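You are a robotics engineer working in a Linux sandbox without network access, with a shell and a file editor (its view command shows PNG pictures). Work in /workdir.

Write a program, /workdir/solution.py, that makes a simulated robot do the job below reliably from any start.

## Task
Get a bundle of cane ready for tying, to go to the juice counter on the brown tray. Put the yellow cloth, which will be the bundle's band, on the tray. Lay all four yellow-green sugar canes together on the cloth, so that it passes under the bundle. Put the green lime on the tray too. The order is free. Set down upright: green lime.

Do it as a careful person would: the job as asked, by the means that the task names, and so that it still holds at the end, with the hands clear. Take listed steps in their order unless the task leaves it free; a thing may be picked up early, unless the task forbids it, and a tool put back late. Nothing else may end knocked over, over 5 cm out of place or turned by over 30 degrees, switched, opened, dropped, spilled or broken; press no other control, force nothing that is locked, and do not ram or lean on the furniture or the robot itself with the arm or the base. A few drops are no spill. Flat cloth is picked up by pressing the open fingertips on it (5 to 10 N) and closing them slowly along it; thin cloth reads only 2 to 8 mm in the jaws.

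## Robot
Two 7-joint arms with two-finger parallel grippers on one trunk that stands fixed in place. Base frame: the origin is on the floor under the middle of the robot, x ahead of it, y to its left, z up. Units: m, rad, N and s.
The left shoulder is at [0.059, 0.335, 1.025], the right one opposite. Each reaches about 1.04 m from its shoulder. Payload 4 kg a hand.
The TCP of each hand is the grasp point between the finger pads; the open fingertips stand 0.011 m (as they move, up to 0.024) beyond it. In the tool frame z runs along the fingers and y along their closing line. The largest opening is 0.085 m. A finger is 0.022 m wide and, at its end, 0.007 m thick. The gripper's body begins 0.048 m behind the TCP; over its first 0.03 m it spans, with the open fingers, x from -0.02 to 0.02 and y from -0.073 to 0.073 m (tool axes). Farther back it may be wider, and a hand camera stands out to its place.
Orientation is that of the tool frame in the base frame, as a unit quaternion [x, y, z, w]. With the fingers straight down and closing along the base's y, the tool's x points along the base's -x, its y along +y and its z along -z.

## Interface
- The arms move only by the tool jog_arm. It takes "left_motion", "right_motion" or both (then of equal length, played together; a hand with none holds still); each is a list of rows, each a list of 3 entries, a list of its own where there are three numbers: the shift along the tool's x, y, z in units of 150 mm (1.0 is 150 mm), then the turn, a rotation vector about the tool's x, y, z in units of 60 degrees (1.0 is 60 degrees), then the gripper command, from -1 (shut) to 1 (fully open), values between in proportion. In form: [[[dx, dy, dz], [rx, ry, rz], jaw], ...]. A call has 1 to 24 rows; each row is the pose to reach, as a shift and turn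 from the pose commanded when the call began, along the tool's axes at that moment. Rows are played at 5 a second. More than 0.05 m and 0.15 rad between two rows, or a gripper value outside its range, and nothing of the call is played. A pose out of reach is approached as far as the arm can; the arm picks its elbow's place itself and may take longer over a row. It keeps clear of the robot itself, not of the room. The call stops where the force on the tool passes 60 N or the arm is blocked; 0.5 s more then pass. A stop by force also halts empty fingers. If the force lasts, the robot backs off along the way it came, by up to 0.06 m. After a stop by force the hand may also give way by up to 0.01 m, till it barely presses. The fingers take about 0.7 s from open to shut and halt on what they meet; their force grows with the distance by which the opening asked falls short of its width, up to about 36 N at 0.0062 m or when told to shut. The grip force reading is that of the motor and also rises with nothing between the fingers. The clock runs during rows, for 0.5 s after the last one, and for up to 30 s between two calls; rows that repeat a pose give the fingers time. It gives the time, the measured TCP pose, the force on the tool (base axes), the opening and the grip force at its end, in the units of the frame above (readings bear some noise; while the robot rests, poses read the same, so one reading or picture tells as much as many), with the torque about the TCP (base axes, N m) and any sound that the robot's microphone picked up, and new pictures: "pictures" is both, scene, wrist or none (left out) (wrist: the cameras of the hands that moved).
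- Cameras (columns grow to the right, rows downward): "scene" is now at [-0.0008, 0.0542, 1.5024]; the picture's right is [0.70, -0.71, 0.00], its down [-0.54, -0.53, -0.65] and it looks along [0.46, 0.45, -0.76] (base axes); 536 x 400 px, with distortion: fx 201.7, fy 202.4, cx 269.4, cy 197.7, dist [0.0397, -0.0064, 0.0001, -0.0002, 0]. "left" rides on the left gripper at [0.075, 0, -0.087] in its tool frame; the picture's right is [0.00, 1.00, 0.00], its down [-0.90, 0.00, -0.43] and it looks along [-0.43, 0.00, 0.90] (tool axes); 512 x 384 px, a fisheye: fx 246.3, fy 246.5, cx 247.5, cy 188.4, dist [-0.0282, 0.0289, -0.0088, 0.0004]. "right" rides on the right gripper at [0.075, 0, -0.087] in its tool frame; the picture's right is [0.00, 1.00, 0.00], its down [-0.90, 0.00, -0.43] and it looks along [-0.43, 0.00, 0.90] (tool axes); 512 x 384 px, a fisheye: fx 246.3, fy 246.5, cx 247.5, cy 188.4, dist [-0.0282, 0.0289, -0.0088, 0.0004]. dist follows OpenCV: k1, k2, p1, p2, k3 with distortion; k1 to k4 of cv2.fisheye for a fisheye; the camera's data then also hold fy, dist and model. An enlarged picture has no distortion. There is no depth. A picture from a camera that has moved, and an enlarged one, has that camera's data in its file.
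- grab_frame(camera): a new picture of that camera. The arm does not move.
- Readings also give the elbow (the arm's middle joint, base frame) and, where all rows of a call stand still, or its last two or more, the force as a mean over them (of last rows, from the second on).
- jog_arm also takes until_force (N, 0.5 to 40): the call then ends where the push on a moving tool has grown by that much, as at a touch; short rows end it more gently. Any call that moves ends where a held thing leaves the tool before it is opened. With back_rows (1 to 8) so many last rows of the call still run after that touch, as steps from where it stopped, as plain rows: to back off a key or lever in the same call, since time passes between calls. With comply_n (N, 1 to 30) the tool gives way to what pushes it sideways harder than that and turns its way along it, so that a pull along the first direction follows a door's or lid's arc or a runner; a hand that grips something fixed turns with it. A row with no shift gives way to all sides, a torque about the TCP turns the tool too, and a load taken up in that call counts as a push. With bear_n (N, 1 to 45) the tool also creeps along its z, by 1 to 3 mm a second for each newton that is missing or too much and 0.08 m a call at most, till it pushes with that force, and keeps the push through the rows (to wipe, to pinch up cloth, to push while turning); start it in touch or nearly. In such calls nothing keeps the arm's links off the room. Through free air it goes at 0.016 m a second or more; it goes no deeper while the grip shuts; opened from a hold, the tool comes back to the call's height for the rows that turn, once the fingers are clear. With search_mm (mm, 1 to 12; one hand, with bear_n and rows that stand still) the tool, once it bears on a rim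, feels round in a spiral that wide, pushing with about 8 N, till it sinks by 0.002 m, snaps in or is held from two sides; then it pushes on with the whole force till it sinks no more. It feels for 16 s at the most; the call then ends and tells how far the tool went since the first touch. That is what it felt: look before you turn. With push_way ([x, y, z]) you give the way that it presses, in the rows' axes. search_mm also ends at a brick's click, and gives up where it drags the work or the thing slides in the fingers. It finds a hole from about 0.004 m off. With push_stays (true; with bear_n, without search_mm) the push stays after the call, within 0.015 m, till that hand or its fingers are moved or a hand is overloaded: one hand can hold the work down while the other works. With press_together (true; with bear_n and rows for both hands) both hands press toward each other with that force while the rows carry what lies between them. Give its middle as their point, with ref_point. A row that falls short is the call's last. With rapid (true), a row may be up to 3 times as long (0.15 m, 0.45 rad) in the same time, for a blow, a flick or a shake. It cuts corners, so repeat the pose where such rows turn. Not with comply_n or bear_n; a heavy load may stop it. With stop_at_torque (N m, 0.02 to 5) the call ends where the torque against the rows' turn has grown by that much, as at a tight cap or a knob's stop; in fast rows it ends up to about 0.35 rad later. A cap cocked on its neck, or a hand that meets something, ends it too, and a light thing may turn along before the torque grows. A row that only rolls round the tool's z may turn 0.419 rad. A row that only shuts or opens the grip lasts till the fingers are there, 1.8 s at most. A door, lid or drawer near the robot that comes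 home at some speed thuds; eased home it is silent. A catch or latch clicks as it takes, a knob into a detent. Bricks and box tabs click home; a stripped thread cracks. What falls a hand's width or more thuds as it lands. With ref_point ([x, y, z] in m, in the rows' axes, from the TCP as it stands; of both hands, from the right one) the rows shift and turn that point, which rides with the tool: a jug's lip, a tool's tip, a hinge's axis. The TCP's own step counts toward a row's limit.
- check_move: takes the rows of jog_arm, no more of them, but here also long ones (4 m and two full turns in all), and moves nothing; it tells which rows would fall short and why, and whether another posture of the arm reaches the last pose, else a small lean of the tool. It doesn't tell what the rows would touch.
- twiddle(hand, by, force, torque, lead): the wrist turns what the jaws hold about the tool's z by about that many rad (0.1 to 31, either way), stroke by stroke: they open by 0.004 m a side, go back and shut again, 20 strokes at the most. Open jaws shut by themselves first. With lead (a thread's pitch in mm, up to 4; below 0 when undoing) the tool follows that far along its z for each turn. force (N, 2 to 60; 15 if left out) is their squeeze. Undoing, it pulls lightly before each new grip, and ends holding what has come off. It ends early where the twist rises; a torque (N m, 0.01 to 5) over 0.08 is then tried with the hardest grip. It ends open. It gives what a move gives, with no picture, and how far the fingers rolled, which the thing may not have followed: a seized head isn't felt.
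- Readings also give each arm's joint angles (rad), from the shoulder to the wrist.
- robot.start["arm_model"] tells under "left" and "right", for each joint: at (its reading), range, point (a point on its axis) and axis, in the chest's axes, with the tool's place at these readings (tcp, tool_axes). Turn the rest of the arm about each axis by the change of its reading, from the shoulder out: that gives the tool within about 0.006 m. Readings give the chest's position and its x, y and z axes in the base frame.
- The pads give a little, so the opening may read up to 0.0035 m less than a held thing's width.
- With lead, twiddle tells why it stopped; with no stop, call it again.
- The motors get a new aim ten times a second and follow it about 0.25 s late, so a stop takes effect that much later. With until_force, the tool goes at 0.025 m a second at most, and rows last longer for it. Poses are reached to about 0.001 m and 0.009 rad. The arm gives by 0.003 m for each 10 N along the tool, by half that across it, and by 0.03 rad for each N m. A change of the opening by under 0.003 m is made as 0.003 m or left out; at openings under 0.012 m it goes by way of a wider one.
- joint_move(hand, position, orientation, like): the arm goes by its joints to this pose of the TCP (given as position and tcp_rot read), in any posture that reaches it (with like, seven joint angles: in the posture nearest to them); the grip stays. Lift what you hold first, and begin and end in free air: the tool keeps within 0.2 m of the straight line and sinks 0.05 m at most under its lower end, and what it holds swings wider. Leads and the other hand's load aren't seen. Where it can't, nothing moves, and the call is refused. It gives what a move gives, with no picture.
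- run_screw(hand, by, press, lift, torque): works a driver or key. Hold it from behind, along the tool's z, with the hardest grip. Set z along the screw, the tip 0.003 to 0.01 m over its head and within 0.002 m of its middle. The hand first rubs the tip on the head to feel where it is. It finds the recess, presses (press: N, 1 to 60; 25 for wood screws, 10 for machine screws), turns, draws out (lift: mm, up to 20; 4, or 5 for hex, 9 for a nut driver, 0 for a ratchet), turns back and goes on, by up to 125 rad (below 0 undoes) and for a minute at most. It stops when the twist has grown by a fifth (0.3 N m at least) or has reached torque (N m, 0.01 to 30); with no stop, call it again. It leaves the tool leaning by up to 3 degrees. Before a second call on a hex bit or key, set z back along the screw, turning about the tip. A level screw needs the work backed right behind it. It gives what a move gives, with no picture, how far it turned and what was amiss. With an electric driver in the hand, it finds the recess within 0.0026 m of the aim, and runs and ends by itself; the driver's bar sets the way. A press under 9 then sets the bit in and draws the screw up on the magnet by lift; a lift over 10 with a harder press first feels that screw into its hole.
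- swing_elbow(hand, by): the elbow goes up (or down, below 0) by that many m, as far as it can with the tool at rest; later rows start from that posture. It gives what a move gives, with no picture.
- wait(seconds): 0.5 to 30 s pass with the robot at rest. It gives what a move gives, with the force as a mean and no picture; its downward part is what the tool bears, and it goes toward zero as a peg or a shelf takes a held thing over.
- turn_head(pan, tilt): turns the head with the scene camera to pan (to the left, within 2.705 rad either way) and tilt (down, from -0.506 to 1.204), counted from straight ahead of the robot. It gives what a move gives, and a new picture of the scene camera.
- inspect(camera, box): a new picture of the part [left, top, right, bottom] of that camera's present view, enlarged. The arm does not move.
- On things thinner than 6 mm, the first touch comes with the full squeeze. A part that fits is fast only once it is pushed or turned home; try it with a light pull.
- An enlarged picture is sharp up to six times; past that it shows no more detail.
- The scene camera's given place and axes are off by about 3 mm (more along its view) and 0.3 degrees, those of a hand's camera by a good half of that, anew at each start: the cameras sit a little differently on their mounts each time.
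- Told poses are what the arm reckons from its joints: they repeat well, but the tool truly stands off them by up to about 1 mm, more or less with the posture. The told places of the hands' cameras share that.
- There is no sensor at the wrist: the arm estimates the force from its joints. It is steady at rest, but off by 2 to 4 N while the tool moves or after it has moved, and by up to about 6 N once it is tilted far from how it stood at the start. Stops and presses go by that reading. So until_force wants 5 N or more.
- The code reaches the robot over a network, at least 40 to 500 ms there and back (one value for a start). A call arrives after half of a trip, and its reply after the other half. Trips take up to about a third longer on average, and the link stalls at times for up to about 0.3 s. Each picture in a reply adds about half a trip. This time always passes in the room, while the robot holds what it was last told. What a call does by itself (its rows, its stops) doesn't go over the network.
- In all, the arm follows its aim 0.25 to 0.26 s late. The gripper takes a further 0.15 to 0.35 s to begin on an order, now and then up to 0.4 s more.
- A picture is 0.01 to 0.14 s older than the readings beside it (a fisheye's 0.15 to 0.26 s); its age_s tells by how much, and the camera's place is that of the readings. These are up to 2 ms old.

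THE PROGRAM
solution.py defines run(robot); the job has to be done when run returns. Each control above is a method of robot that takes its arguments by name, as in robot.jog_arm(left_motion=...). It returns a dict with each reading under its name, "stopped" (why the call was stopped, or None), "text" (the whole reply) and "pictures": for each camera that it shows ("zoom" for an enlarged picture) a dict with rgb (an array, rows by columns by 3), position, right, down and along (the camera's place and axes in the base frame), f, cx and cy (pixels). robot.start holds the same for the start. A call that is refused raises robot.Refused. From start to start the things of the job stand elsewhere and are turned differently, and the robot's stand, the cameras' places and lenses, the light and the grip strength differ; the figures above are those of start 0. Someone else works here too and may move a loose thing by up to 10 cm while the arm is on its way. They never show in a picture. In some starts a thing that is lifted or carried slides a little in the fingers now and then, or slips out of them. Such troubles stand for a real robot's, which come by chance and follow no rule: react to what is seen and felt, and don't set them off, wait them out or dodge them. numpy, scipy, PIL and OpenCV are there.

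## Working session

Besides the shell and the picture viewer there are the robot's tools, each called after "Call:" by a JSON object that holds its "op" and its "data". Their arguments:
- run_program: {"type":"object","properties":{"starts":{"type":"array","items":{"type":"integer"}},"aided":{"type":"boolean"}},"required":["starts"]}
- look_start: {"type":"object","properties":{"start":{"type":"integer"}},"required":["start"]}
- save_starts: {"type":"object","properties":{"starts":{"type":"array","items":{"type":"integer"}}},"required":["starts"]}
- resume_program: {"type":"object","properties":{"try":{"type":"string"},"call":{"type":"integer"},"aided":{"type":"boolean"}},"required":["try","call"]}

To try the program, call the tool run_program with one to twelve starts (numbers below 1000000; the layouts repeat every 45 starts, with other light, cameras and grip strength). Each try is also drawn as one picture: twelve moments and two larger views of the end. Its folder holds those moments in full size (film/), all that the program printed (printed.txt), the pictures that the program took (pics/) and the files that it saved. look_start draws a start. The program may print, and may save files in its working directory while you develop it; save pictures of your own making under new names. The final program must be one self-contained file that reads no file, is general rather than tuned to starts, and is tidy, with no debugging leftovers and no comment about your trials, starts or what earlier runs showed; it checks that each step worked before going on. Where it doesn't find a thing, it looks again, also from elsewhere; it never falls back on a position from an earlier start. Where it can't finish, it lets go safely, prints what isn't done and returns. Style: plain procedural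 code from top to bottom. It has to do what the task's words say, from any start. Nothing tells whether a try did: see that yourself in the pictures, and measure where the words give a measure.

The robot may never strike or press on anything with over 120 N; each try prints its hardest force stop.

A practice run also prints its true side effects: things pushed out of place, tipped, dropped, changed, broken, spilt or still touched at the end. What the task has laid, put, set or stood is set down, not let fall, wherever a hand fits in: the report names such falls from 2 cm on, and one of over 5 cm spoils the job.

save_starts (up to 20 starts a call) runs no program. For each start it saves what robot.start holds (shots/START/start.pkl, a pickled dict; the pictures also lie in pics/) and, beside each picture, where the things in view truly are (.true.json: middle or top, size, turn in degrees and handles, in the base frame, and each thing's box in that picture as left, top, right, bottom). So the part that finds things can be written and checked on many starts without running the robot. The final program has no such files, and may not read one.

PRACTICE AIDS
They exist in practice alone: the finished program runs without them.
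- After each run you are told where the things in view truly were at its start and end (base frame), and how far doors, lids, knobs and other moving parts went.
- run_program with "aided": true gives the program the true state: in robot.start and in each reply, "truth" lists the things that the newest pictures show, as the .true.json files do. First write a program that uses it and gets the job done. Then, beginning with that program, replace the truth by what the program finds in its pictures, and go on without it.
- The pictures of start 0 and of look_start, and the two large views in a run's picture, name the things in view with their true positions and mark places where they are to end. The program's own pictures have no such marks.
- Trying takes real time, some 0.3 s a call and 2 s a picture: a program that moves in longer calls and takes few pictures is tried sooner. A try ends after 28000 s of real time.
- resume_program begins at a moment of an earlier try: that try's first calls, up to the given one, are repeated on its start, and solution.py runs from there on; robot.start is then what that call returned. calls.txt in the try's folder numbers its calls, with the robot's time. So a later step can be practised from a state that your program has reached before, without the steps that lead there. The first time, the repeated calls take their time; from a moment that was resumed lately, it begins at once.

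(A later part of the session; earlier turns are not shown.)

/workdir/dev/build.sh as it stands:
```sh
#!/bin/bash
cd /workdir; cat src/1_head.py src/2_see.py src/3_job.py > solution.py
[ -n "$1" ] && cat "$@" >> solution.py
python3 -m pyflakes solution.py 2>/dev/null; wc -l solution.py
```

```bash
cd /workdir; sh dev/build.sh; wc -l solution.py; cat src/1_head.py; cat src/2_see.py
```

```text
1267 solution.py
1267 solution.py
"""Get a bundle of cane ready for tying.

The cloth is drawn onto the tray by one corner and squared up, the lime is set down beside it, and
the four canes are laid across the cloth and pushed together. What the hand at the tray cannot reach
is first brought nearer by the other hand. The tray is looked at after every step, and what is seen
there decides the next one.

Lengths are in m and angles in rad, in the base frame. A thing is a dict with its "kind", its middle
"at" and its "yaw", the direction of its first size. A waypoint is (position, rotation, opening).
"""
from itertools import permutations

import cv2
import numpy as np
from scipy.ndimage import gaussian_filter1d
from scipy.optimize import least_squares
from scipy.spatial.transform import Rotation

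UP = np.array([0.0, 0.0, 1.0])

# The things
COUNTER = 0.90
TRAY_FLOOR = COUNTER + 0.004
TRAY_RIM = COUNTER + 0.018
RIM_WIDTH = 0.0205
CLOTH_THICKNESS = 0.0015
CANE_RADIUS = 0.0145
LIME_RADIUS = 0.026
CANES = 4
HALF_SIZE = {"tray": (0.2065, 0.1565), "cloth": (0.11, 0.11), "cane": (0.13, CANE_RADIUS),
             "lime": (LIME_RADIUS, LIME_RADIUS), "bottle": (0.03, 0.055),
             "nozzle": (0.022, 0.011), "spout": (0.11, 0.011), "dispenser": (0.06, 0.085), "wall": (0.05, 2.0)}
HEIGHTS = {"tray": (0, 0.91), "cane": (0, 0.92), "bottle": (0, 1.17), "nozzle": (1.09, 1.2), "spout": (1.145, 1.3),
           "dispenser": (1.26, 1.5), "wall": (0, 2.0)}

# The dispenser on the wall, whose spout juts out low over the counter
BUTTON_HEIGHT = 1.345
SIGN_ABOVE_BUTTON = 0.076
BEHIND_BUTTON = {"nozzle": -0.14, "spout": -0.02, "dispenser": 0.055, "wall": 0.16}

# The robot
SIDE = {"left": 1, "right": -1}
OTHER = {"left": "right", "right": "left"}
WRIST_TO_TCP = 0.309
WRIST_REACH = (0.27, 0.71)
STRETCHED_REACH = 0.733
LEAST_TILT, MOST_TILT, STRETCHED_TILT = 0.15, 1.15, 1.25
FULL_OPENING = 0.085
HALF_FINGER = 0.011
FINGER_THICKNESS = 0.007
CAMERA_AT = np.array([0.075, 0.0, -0.087])
CAMERA_ALONG = np.array([-0.43, 0.0, 0.90])
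HAND_BALLS = np.array([  # x, y, z in the tool frame and radius: fingers, knuckles, cameras, body, wrist
    (0, -0.035, 0.005, 0.012), (0, 0.035, 0.005, 0.012), (0, -0.052, -0.04, 0.018), (0, 0.052, -0.04, 0.018),
    (0, -0.052, -0.08, 0.018), (0, 0.052, -0.08, 0.018), (0.083, 0, -0.101, 0.019), (0.06, -0.03, -0.155, 0.019),
    (0.06, 0, -0.155, 0.019), (0.06, 0.03, -0.155, 0.019), (-0.036, 0, -0.104, 0.024), (0, 0, -0.125, 0.04),
    (0, 0, -0.17, 0.04), (0, 0, -0.215, 0.04), (0, 0, -0.26, 0.046), (0, 0, -0.31, 0.06)])

# The handling
TRAVEL_HEIGHT = COUNTER + 0.1
CARRY_LIFT = 0.046
SAFE_GAP = 0.025
GRIP_TILT = 0.3
SLOT_PITCH = 0.042  # a cane and room for a finger
PINCH_INSET = 0.028
PINCH_LIFT = 0.06
ENTRY_SKEW = 0.4
ENTRY_DEPTH = {1: 0.07, -1: 0.04}

state = {}


class Trouble(Exception):
    """A step went wrong: the hands let go and the counter is looked at anew."""


# ---------------------------------------------------------------- geometry

def unit(heading):
    return np.array([np.cos(heading), np.sin(heading), 0.0])


def heading_of(vector):
    return float(np.arctan2(vector[1], vector[0]))


def wrap(angle, period=2 * np.pi):
    return (angle + period / 2) % period - period / 2


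def at_height(point, z):
    return np.array([point[0], point[1], z])


def apart(a, b):
    return float(np.hypot(a[0] - b[0], a[1] - b[1]))


def local(points, origin, heading):
    """Offsets of points from the origin: along the heading, and to its left."""
    offset = np.asarray(points)[..., :2] - origin[:2]
    return offset @ unit(heading)[:2], offset @ unit(heading + np.pi / 2)[:2]


def box_distance(points, thing):
    """Distance of points from a thing's outline seen from above; below 0 inside."""
    along, across = local(points, thing["at"], thing["yaw"])
    half = HALF_SIZE[thing["kind"]]
    dx, dy = np.abs(along) - half[0], np.abs(across) - half[1]
    return np.hypot(np.maximum(dx, 0), np.maximum(dy, 0)) + np.minimum(np.maximum(dx, dy), 0)


def gap(thing, other):
    """Free space between a cane or the lime and another thing."""
    length, radius = HALF_SIZE[thing["kind"]]
    axis = thing["at"] + np.linspace(-1, 1, 25)[:, None] * (length - radius) * unit(thing["yaw"])
    return box_distance(axis, other).min() - radius


def on_tray(point, margin=0.0):
    return state["tray"] is not None and box_distance(point, state["tray"]) < -margin


def support_height(point):
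    return TRAY_FLOOR if on_tray(point) else COUNTER


# ---------------------------------------------------------------- moving

def pose(hand):
    reading = state["reading"]
    return np.array(reading[hand + "_position"]), Rotation.from_quat(reading[hand + "_tcp_rot"]).as_matrix()


def opening_of(hand):
    return state["reading"][hand + "_opening"]


def holds(hand):
    """Whether something keeps the jaws wider than they were told."""
    asked = state["jaw"][hand]
    return opening_of(hand) > asked + (0.004 if asked else 0.0003)


def radial(hand, point):
    return heading_of(point - state["shoulder"][hand])


def tool_frame(heading, tilt):
    """Fingers down, leaning forward along the heading and closing across it; the camera is on top."""
    return Rotation.from_euler("ZY", [heading, -tilt]).as_matrix() @ np.diag([1.0, -1.0, -1.0])


def fingertip_reach(opening):
    """How far the fingertips stand beyond the TCP."""
    return float(np.interp(opening, [0, 0.03, 0.05, 0.07, 0.085], [0.0237, 0.023, 0.0205, 0.016, 0.011]))


def tips_at(point, rotation, opening):
    """Waypoint with the lowest edge of the fingertips at the point."""
    drop = HALF_FINGER * abs(rotation[2, 0]) + (opening / 2 + FINGER_THICKNESS) * abs(rotation[2, 1])
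    return point - fingertip_reach(opening) * rotation[:, 2] + drop * UP, rotation, opening


def raised(waypoint, height):
    return waypoint[0] + height * UP, waypoint[1], waypoint[2]


def here(hand):
    return (*pose(hand), state["jaw"][hand])


def wrist_of(position, rotation):
    return position - WRIST_TO_TCP * rotation[:, 2]


def reaches(hand, position, rotation, farthest=WRIST_REACH[1]):
    return WRIST_REACH[0] < np.linalg.norm(wrist_of(position, rotation) - state["shoulder"][hand]) < farthest


def least_tilt(hand, point, heading, lowest=LEAST_TILT):
    """The least tilt at which the fingers get to the point and a little above it; inf if none will do."""
    for tilt in np.arange(lowest, MOST_TILT, 0.02):
        rotation = tool_frame(heading, tilt)
        if reaches(hand, point + 0.05 * UP - 0.015 * rotation[:, 2], rotation):
            return tilt
    return np.inf


def looking_at(hand, target, heading, liked_tilt, distance):
    """Waypoint with the target in the middle of the hand's picture.

    The wrist keeps well away from the shoulder's axis, near which the arm would wind up.
    """
    options = []
    for tilt in np.arange(0, MOST_TILT + 0.15, 0.03):
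        rotation = tool_frame(heading, tilt)
        position = target - rotation @ (distance * CAMERA_ALONG + CAMERA_AT)
        cramped = max(0, 0.43 - apart(wrist_of(position, rotation), state["shoulder"][hand]))
        cost = abs(tilt - liked_tilt) + 10 * cramped if reaches(hand, position, rotation) else 10 - tilt
        options.append((cost, (position, rotation, FULL_OPENING)))
    return min(options, key=lambda option: option[0])[1]


def standby(hand):
    """Waypoint out of the head's view of the counter, and far from the wall."""
    position = state["shoulder"][hand] + 0.42 * unit(state["ahead"] + 0.45 * SIDE[hand])
    return at_height(position, COUNTER + 0.21), tool_frame(state["ahead"], 0.0), FULL_OPENING


def ball_centres(waypoint):
    return waypoint[0] + HAND_BALLS[:, :3] @ waypoint[1].T


def clearances(path, things):
    """Free space between the hand and the things, every centimetre along a path."""
    centres = np.concatenate([np.linspace(ball_centres(a), ball_centres(b), int(np.linalg.norm(b[0] - a[0]) / 0.01) + 2)
                              for a, b in zip(path, path[1:])])
    gaps = np.ones(len(centres))
    for thing in things:
        low, high = HEIGHTS[thing["kind"]]
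        level, upright = box_distance(centres, thing), np.maximum(low - centres[..., 2], centres[..., 2] - high)
        outside = np.hypot(np.maximum(level, 0), np.maximum(upright, 0)) + np.minimum(np.maximum(level, upright), 0)
        gaps = np.minimum(gaps, (outside - HAND_BALLS[:, 3]).min(axis=1))
    return gaps


def tall_things():
    return state["fixtures"] + ([state["bottle"]] if state["bottle"] else [])


def drawn_forward(points):
    """The shift, straight away from the wall, that brings the points in front of the spout."""
    if not state["fixtures"]:
        return np.zeros(3)
    nozzle = state["fixtures"][0]
    return -max(0, np.max(local(points, nozzle["at"], nozzle["yaw"])[0]) + 0.07) * unit(nozzle["yaw"])


def ways_out(waypoint, height):
    """Ways up to that height: straight up, up and then away from the wall, or away and then up."""
    position, rotation, opening = waypoint
    up, away = max(0, height - position[2]) * UP, drawn_forward(ball_centres(waypoint))
    clear = np.minimum(up, 0.01)
    return [[(position + shift, rotation, opening) for shift in shifts]
            for shifts in ((0, up), (0, up, up + away), (0, clear, clear + away, up + away))]


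def way_to(hand, waypoint, height=TRAVEL_HEIGHT):
    """Path to a waypoint over the low things and round the tall ones."""
    def cost(path):
        gaps = clearances(path, tall_things())
        return np.maximum(0, SAFE_GAP + 0.01 - gaps).sum() + 1e-4 * len(gaps)

    path = min((out + back[::-1] for out in ways_out(here(hand), height) for back in ways_out(waypoint, height)),
               key=cost)
    return [b for a, b in zip(path, path[1:-1]) if np.linalg.norm(b[0] - a[0]) > 0.003] + [waypoint]


def rows_along(hand, path, step):
    """The path cut into short rows; the tool rolls the way that suits its last joint."""
    position, rotation = pose(hand)
    joint = state["reading"][hand + "_joint angles"][6]
    rows = []
    for goal, goal_rotation, opening in path:
        turn = Rotation.from_matrix(rotation.T @ goal_rotation)
        roll = min(2 * np.arctan2(*turn.as_quat()[2:]) + 2 * np.pi * np.arange(-1, 2),
                   key=lambda angle: abs(joint + SIDE[hand] * angle) + 0.5 * abs(angle))
        swing = (turn * Rotation.from_rotvec([0, 0, -roll])).as_rotvec()
        count = int(max(np.linalg.norm(goal - position) / step, np.hypot(np.linalg.norm(swing), roll) / 0.14)) + 1
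        for share in np.arange(1, count + 1) / count:
            part = Rotation.from_rotvec(share * swing) * Rotation.from_rotvec([0, 0, share * roll])
            rows.append((position + share * (goal - position), rotation @ part.as_matrix(), opening))
        position, rotation, joint = goal, goal_rotation, joint + SIDE[hand] * roll
    return rows


def jog_row(base, row):
    return [(base[1].T @ (row[0] - base[0]) / 0.15).tolist(),
            (Rotation.from_matrix(base[1].T @ row[1]).as_rotvec() / np.radians(60)).tolist(),
            float(np.clip(2 * row[2] / FULL_OPENING - 1, -1, 1))]


def move(robot, paths, step=0.045, pictures="none", miss=0.03, **guard):
    """Take each hand in paths through its waypoints. Only a guarded move may end early."""
    rows = {hand: rows_along(hand, path, step) for hand, path in paths.items()}
    count = max(map(len, rows.values())) + (0 if guard else 2)
    rows = {hand: rows[hand] + rows[hand][-1:] * (count - len(rows[hand])) for hand in rows}
    base = {hand: pose(hand) for hand in rows}
    for first in range(0, count, 24):
        last = min(first + 24, count)
        motions = {hand + "_motion": [jog_row(base[hand], row) for row in rows[hand][first:last]] for hand in rows}
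        reply = state["reading"] = robot.jog_arm(**motions, pictures=pictures if last == count else "none", **guard)
        base = {hand: rows[hand][last - 1] for hand in rows}
        state["jaw"].update({hand: base[hand][2] for hand in rows})
        if reply["stopped"] and guard:
            return
        if reply["stopped"]:
            raise Trouble(reply["stopped"])
    for hand in rows:
        if not guard and np.linalg.norm(pose(hand)[0] - base[hand][0]) > miss:
            raise Trouble(f"the {hand} hand fell short")


def untwist(robot, hand):
    """Bring an arm back to its plain posture, elbow up, if its joints have wound away from that."""
    def plain(position, rotation):
        return [-SIDE[hand] * radial(hand, wrist_of(position, rotation)), 0.5, 0, 1.4, 0, 1.0, 0]

    joints = np.array(state["reading"][hand + "_joint angles"])
    if joints[1] > 0 and joints[5] > 0.25 and np.abs(joints - plain(*pose(hand)))[[0, 2, 4]].max() < 1.0:
        return
    position, rotation, _ = standby(hand)
    move(robot, {hand: way_to(hand, standby(hand))}, miss=np.inf)
    try:
        state["reading"] = robot.joint_move(hand=hand, position=position.tolist(), like=plain(position, rotation),
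                                            orientation=Rotation.from_matrix(rotation).as_quat().tolist())
    except robot.Refused as refusal:
        print(f"the {hand} arm keeps its posture: {refusal}")


def set_jaws(robot, hand, opening):
    """Open or shut the jaws on the spot, and give them time to get there."""
    row = (*pose(hand), opening)
    state["reading"] = robot.jog_arm(**{hand + "_motion": [jog_row(row, row)]}, pictures="none")
    state["jaw"][hand] = opening


def feel_to(robot, hand, waypoint, slack):
    """Go on gently until the tool touches, and return how far short of the waypoint that was.

    The force reading wanders, so a touch more than slack before it is tried once more, a little harder.
    """
    for force in (5, 8):
        move(robot, {hand: [waypoint]}, step=0.005, until_force=force)
        short = np.linalg.norm(pose(hand)[0] - waypoint[0])
        if short < slack:
            break
    return short


# ---------------------------------------------------------------- seeing

def project(picture, points):
    """Columns and rows at which points appear in a picture."""
    offset = np.asarray(points, float) - picture["position"]
    x, y, z = offset @ picture["right"], offset @ picture["down"], offset @ picture["along"]
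    k, sideways = picture["dist"], np.hypot(x, y) + 1e-12
    if picture["model"] == "fisheye":
        r = np.minimum(np.arctan2(sideways, z), 1.5)
        r = r * np.polyval([k[3], k[2], k[1], k[0], 1], r ** 2)
    else:
        r = np.tan(np.minimum(np.arctan2(sideways, z), 1.1))
        r = np.where(r < 1.9, r * np.polyval([k[4], k[1], k[0], 1], r ** 2), 9)
    return picture["f"] * r * x / sideways + picture["cx"], picture["fy"] * r * y / sideways + picture["cy"]


def chroma(rgb):
    """Log ratios of red and of blue to green, which hardly change with the brightness."""
    logs = np.log(rgb + 6)
    return logs[..., 0] - logs[..., 1], logs[..., 2] - logs[..., 1]
< truncated lines 365-390 >
....ones(picture["rgb"].shape[:2], np.uint8)
    cv2.circle(mask, (int(picture["cx"]), int(picture["cy"])), int(1.05 * picture["f"]), 0, -1)
    pixels = np.column_stack(project(picture, position + outline @ rotation.T))
    cv2.fillPoly(mask, [np.round(pixels).astype(np.int32)], 1)
    return cv2.dilate(mask, np.ones((7, 7), np.uint8))


def arms_mask(picture):
    """The pixels of the head's picture that the arms cover."""
    mask = np.zeros(picture["rgb"].shape[:2], np.uint8)
    for hand in SIDE:
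        position, rotation = pose(hand)
        joints = [state["shoulder"][hand], np.array(state["reading"][hand + "_elbow"]),
                  wrist_of(position, rotation), position - 0.04 * rotation[:, 2]]
        for point in np.vstack([np.linspace(a, b, 12) for a, b in zip(joints, joints[1:])]):
            column, row = project(picture, point)
            depth = max(0.15, (point - picture["position"]) @ picture["along"])
            cv2.circle(mask, (int(column), int(row)), int(0.06 * picture["f"] / depth), 1, -1)
    return mask


def latest_picture(camera):
    """That camera's picture in the last reading, made ready for top_view."""
    picture = dict(state["reading"]["pictures"][camera])
    picture["smooth"] = cv2.GaussianBlur(picture["rgb"].astype(np.float32), (0, 0), 0.6)
    picture["cast"] = state["cast"][camera] = colour_cast(picture["smooth"], state["cast"].get(camera))
    picture["hidden"] = arms_mask(picture) if camera == "scene" else gripper_mask(picture, camera)
    return picture


def colours_at(picture, points):
    """Masks of the colours that the picture shows in the directions of a grid of points."""
    columns, rows = (pixels.astype(np.float32) for pixels in project(picture, points))
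    rgb = cv2.remap(picture["smooth"], columns, rows, cv2.INTER_LINEAR)
    known = cv2.remap(1 - picture["hidden"], columns, rows, cv2.INTER_NEAREST) > 0
    red, blue = chroma(rgb)
    red, yellow = red - picture["cast"][0], picture["cast"][1] - blue
    warm = (red > np.maximum(0.255 - 0.3 * yellow, -0.08)) | (rgb[..., 0] > 244)  # overexposure clips the red
    cloth = (yellow > 0.45) & warm & (red < 0.3 * yellow)
    colours = {
        "cloth": cloth,
        "cane": (yellow > 0.27) & (yellow < 1.0) & (np.abs(red) < 0.1) & (red < 0.17 * yellow) & ~cloth,
        "lime": (yellow > 0.3) & (red < -0.22 * yellow) & (red > -0.9 * yellow),
        "tray": (red > 0.17) & (yellow > 0.15 * red) & (yellow < 1.15 * red),
        "deep brown": (red - 0.6 * yellow > 0.18) & (yellow > 0.3 * red) & (red < 0.6),
        "teal": (red < -0.3) & (yellow < -0.5 * red),
        "dark green": (red < -0.2) & (yellow > -0.2 * red) & (yellow < -red),
    }
    view = {kind: mask & known & (rgb.max(axis=2) > 14) for kind, mask in colours.items()}
    return dict(view, points=points, known=known, brightness=np.log(rgb.mean(axis=2) + 6), eye=picture["position"])


def top_view(picture, centre, reach, cell):
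    """The level plane through centre as the picture shows it, sorted by colour."""
    steps = np.arange(-reach, reach, cell)
    x, y = np.meshgrid(centre[0] + steps, centre[1] + steps)
    return dict(colours_at(picture, np.dstack([x, y, np.full_like(x, centre[2])])), cell=cell)


def disc(diameter, cell):
    size = max(3, int(round(diameter / cell)) | 1)
    return cv2.getStructuringElement(cv2.MORPH_ELLIPSE, (size, size))


def cleaned(view, kind):
    """A colour's mask without specks, thin fringes and pinholes."""
    mask = cv2.morphologyEx(view[kind].astype(np.uint8), cv2.MORPH_CLOSE, disc(0.004, view["cell"]))
    width = 0.005 if kind in ("tray", "teal") else 0.011
    return cv2.morphologyEx(mask, cv2.MORPH_OPEN, disc(width, view["cell"])) > 0


def shape_points(kind):
    """Points, about a thing's middle, whose hull is its shape."""
    length, width = HALF_SIZE[kind]
    turn = np.linspace(0, 2 * np.pi, 24, endpoint=False) + 0.01
    cos, sin = np.cos(turn), np.sin(turn)
    if kind == "lime":
        return length * np.array([(c * np.cos(up), s * np.cos(up), np.sin(up))
                                  for up in np.linspace(-1.4, 1.4, 13) for c, s in zip(cos, sin)])
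    if kind == "cane":
        return np.array([(end, width * c, width * s) for end in (-length, length) for c, s in zip(cos, sin)])
    corner = 0.03 if kind == "tray" else 0.0
    return np.column_stack([np.sign(cos) * (length - corner) + corner * cos,
                            np.sign(sin) * (width - corner) + corner * sin, 0 * turn])


def outside_silhouette(points, shape, place, z, eye):
    """Distance of points on the plane z from the silhouette that a shape at (x, y, yaw) casts on it."""
    cos, sin = np.cos(place[2]), np.sin(place[2])
    body = shape @ np.array([[cos, sin, 0], [-sin, cos, 0], [0, 0, 1]]) + [place[0], place[1], z]
    flat = eye[:2] + (body[:, :2] - eye[:2]) * ((z - eye[2]) / (body[:, 2:] - eye[2]))
    hull = flat[cv2.convexHull((flat - place[:2]).astype(np.float32), returnPoints=False)[:, 0]]
    sides = np.roll(hull, -1, axis=0) - hull
    normals = sides[:, ::-1] * [1, -1] / (np.linalg.norm(sides, axis=1, keepdims=True) + 1e-12)
    return (points[..., :2] @ normals.T - np.sum(normals * hull, axis=1)).max(axis=-1)


def best_match(view, kind, mask, cover):
    """Rough (x, y, yaw) at which the thing's box best fills the mask, and the share that it fills."""
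    length, width = HALF_SIZE[kind]
    stride = max(1, int(round((0.004 if kind == "cane" else 0.009) / view["cell"])))
    cell = stride * view["cell"]
    margin = int(0.08 / view["cell"])
    crop = (slice(max(0, rows.min() - margin), rows.max() + margin, stride),
            slice(max(0, columns.min() - margin), columns.max() + margin, stride))
    hit = mask[crop].astype(np.float32)
    gain = hit - (view["known"] & (mask == 0) & ~cover)[crop]
    steps = np.arange(-int(np.hypot(length, width) / cell) - 3, int(np.hypot(length, width) / cell) + 4) * cell
    grid = np.dstack(np.meshgrid(steps, steps))
    best = (-np.inf, None)
    for yaw in np.arange(0, np.pi / 2 if length == width else np.pi, 0.06):
        distance = box_distance(grid, {"kind": kind, "at": np.zeros(3), "yaw": yaw})
        inside = np.clip(0.5 - distance / cell, 0, 1).astype(np.float32)
        fringe = ((distance > cell) & (distance < 3 * cell)).astype(np.float32)
        score = (cv2.filter2D(gain, -1, inside, borderType=cv2.BORDER_CONSTANT)
                 - 0.4 * cv2.filter2D(hit, -1, fringe, borderType=cv2.BORDER_CONSTANT)) / inside.sum()
        peak = np.unravel_index(score.argmax(), score.shape)
        if score[peak] > best[0]:
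            best = (score[peak], np.array([*view["points"][crop][peak][:2], yaw]))
    return best[1], best[0]


def fit_outline(view, kind, mask, cover, place):
    """The thing whose silhouette follows the mask's free edges, starting from a rough (x, y, yaw)."""
    z, shape, square = view["points"][0, 0, 2], shape_points(kind), np.ones((3, 3), np.uint8)
    free = view["known"] & ~mask & ~cover
    edge = ((mask & (cv2.dilate(free.astype(np.uint8), square) > 0))
            | (free & (cv2.dilate(mask.astype(np.uint8), square) > 0)))
    points = view["points"][edge]
    for band in (0.02, 0.008):
        near = points[np.abs(outside_silhouette(points, shape, place, z, view["eye"])) < band]
        if len(near) < 12:
            return None
        near, start = near[::len(near) // 700 + 1], place
        place = start + least_squares(
            lambda step: np.r_[outside_silhouette(near, shape, start + step, z, view["eye"]), 0.05 * step],
            np.zeros(3), loss="soft_l1", f_scale=band / 5, x_scale=[1, 1, 8], max_nfev=20).x
    thing = {"kind": kind, "at": at_height(place, z), "yaw": place[2]}
    around = box_distance(view["points"], thing) < 0.05
    distance = np.full(mask.shape, 1.0)
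    distance[around] = outside_silhouette(view["points"][around], shape, place, z, view["eye"])
    inside, fringe = distance < 0, (distance > 0.005) & (distance < 0.013)
    thing["shown"] = (inside & mask).sum() / max(1, inside.sum())
    thing["missing"] = (inside & free).sum() / max(1, inside.sum())
    thing["spill"] = (fringe & mask).sum() / max(1, fringe.sum())
    thing["cells"] = distance < -0.001
    return thing


def find_tray(picture, near, reach):
    view = top_view(picture, at_height(near, TRAY_RIM - 0.002), reach + 0.27, 0.002 + reach / 250)
    mask = cleaned(view, "tray")
    if mask.sum() * view["cell"] ** 2 < 0.015:
        return None
    load = cleaned(view, "cloth") | cleaned(view, "cane") | cleaned(view, "lime")
    cover = cv2.dilate(load.astype(np.uint8), disc(0.015, view["cell"])) > 0
    weights = mask * np.where(view["deep brown"], 1.0, 0.25)  # reflections in the counter are paler
    tray = fit_outline(view, "tray", mask, cover, best_match(view, "tray", weights, cover)[0])
    return tray if tray and tray["shown"] > 0.15 and tray["missing"] < 0.3 and tray["spill"] < 0.4 else None


def find_cloth(picture, near, reach):
    """The cloth, with the "outline", "middle" and "area" (1 when open) of what shows of it."""
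    view = top_view(picture, at_height(near, support_height(near) + CLOTH_THICKNESS), reach + 0.18,
                    0.002 + reach / 250)
    mask = cleaned(view, "cloth")
    if mask.sum() * view["cell"] ** 2 < 0.004:
        return None
    cover = cv2.dilate(cleaned(view, "cane").astype(np.uint8), disc(0.012, view["cell"])) > 0
    cloth = fit_outline(view, "cloth", mask, cover, best_match(view, "cloth", mask, cover)[0])
    if cloth is None or cloth["shown"] < 0.08:
        return None
    labels = cv2.connectedComponents(mask.astype(np.uint8))[1]
    points = view["points"][np.isin(labels, np.unique(labels[mask & cloth["cells"]]))]
    cloth["outline"] = cv2.convexHull(points[:, :2].astype(np.float32))[:, 0].astype(float)
    cloth["middle"] = points.mean(axis=0)
    cloth["area"] = len(points) * view["cell"] ** 2 / (2 * HALF_SIZE["cloth"][0]) ** 2
    return cloth


def settled(thing, eye):
    """A cane or the lime, moved along the line of sight until it rests on what is under it."""
    z = support_height(thing["at"]) + HALF_SIZE[thing["kind"]][1]
    return dict(thing, at=eye + (thing["at"] - eye) * (z - eye[2]) / (thing["at"][2] - eye[2]))


def find_canes(picture, near, reach):
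    view = top_view(picture, at_height(near, support_height(near) + CANE_RADIUS), reach + 0.16,
                    0.0015 + reach / 300)
    mask, cover = cleaned(view, "cane"), np.zeros_like(view["known"])
    grooves = cv2.morphologyEx(view["brightness"], cv2.MORPH_BLACKHAT, disc(0.006, view["cell"])) > 0.06
    mask &= ~(grooves & (cv2.morphologyEx(mask.astype(np.uint8), cv2.MORPH_OPEN, disc(0.045, view["cell"])) > 0))
    canes = []
    for _ in range(CANES + 2):
        if mask.sum() * view["cell"] ** 2 < 0.002:
            break
        place, share = best_match(view, "cane", mask, cover)
        cane = fit_outline(view, "cane", mask, cover, place) if share > 0.2 else None
        if cane is None:
            break
        mask = cv2.morphologyEx((mask & ~cane["cells"]).astype(np.uint8), cv2.MORPH_OPEN,
                                disc(0.011, view["cell"])) > 0
        if cane["shown"] > 0.35 and cane["missing"] < 0.35:
            canes.append(settled(cane, view["eye"]))
    return canes


def find_lime(picture, near, reach):
    view = top_view(picture, at_height(near, support_height(near) + LIME_RADIUS), reach + 0.06,
                    0.001 + reach / 300)
    count, labels, stats, _ = cv2.connectedComponentsWithStats(cleaned(view, "lime").astype(np.uint8))
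    limes = []
    for label in range(1, count):
        if not 0.0007 < stats[label, cv2.CC_STAT_AREA] * view["cell"] ** 2 < 0.007:
            continue
        blob = np.zeros(labels.shape, np.uint8)
        cv2.fillConvexPoly(blob, cv2.convexHull(cv2.findNonZero((labels == label).astype(np.uint8))), 1)
        place = np.array([*view["points"][blob > 0].mean(axis=0)[:2], 0.0])
        lime = fit_outline(view, "lime", blob > 0, np.zeros_like(view["known"]), place)
        if lime and lime["shown"] > 0.4 and lime["missing"] < 0.3 and lime["spill"] < 0.1:
            limes.append(settled(lime, view["eye"]))
    return min(limes, key=lambda lime: lime["missing"] + lime["spill"], default=None)


def find_bottle(picture, near, reach):
    """The spray bottle, from the lower edge of its teal label."""
    view = top_view(picture, at_height(near, COUNTER + 0.012), reach, 0.003)
    points = view["points"][cleaned(view, "teal")]
    if len(points) < 150:
        return None
    distance = np.linalg.norm(points - view["eye"], axis=1)
    front = points[distance < np.percentile(distance, 1) + 0.025].mean(axis=0)
    foot = at_height(front + 0.008 * unit(heading_of(front - view["eye"])), COUNTER)
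    return {"kind": "bottle", "at": foot, "yaw": state["fixtures"][0]["yaw"] if state["fixtures"] else state["ahead"]}


def square_to_wall(picture, heading):
    """The direction, nearest to the heading, that most of the room's level edges share or cross."""
    view = top_view(picture, at_height(0.7 * unit(state["ahead"]), COUNTER), 0.55, 0.004)
    dy, dx = np.gradient(cv2.GaussianBlur(view["brightness"], (0, 0), 2.0))
    weights = np.minimum(np.hypot(dx, dy), 0.05) * cv2.erode(view["known"].astype(np.uint8), disc(0.06, 0.004))
    votes, angles = np.histogram(np.arctan2(dy, dx) % (np.pi / 2), 180, (0, np.pi / 2), weights=weights)
    return heading + wrap(angles[gaussian_filter1d(votes, 4, mode="wrap").argmax()] - heading, np.pi / 2)


def find_fixtures(picture):
    """The dispenser's parts and the wall. The spacing of its green button and sign tells the distance."""
    cell = 0.002
    headings, slopes = np.meshgrid(state["ahead"] + np.arange(-1.1, 1.1, cell), np.arange(-0.35, 0.05, cell))
    view = colours_at(picture, picture["position"] + np.dstack([np.cos(headings), np.sin(headings), slopes]))
    mask = cv2.morphologyEx(view["dark green"].astype(np.uint8), cv2.MORPH_CLOSE, disc(0.014, cell))
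    blobs = []
    for contour in cv2.findContours(mask, cv2.RETR_EXTERNAL, cv2.CHAIN_APPROX_SIMPLE)[0]:
        moments = cv2.moments(cv2.convexHull(contour))
        if moments["m00"] > 100:
            blobs.append((headings[0, 0] + cell * moments["m10"] / moments["m00"],
                          slopes[0, 0] + cell * moments["m01"] / moments["m00"], moments["m00"] * cell ** 2))
    for (heading, slope, area), (sign_heading, sign_slope, sign_area) in permutations(blobs, 2):
        distance = SIGN_ABOVE_BUTTON / max(sign_slope - slope, 1e-3)
        button = picture["position"] + distance * (unit(heading) + slope * UP)
        if abs(sign_heading - heading) < 0.02 and abs(button[2] - BUTTON_HEIGHT) < 0.03 and 4 < sign_area / area < 9:
            yaw = square_to_wall(picture, heading)
            return [{"kind": kind, "at": button + depth * unit(yaw), "yaw": yaw} for kind, depth in BEHIND_BUTTON.items()]
    return []
```

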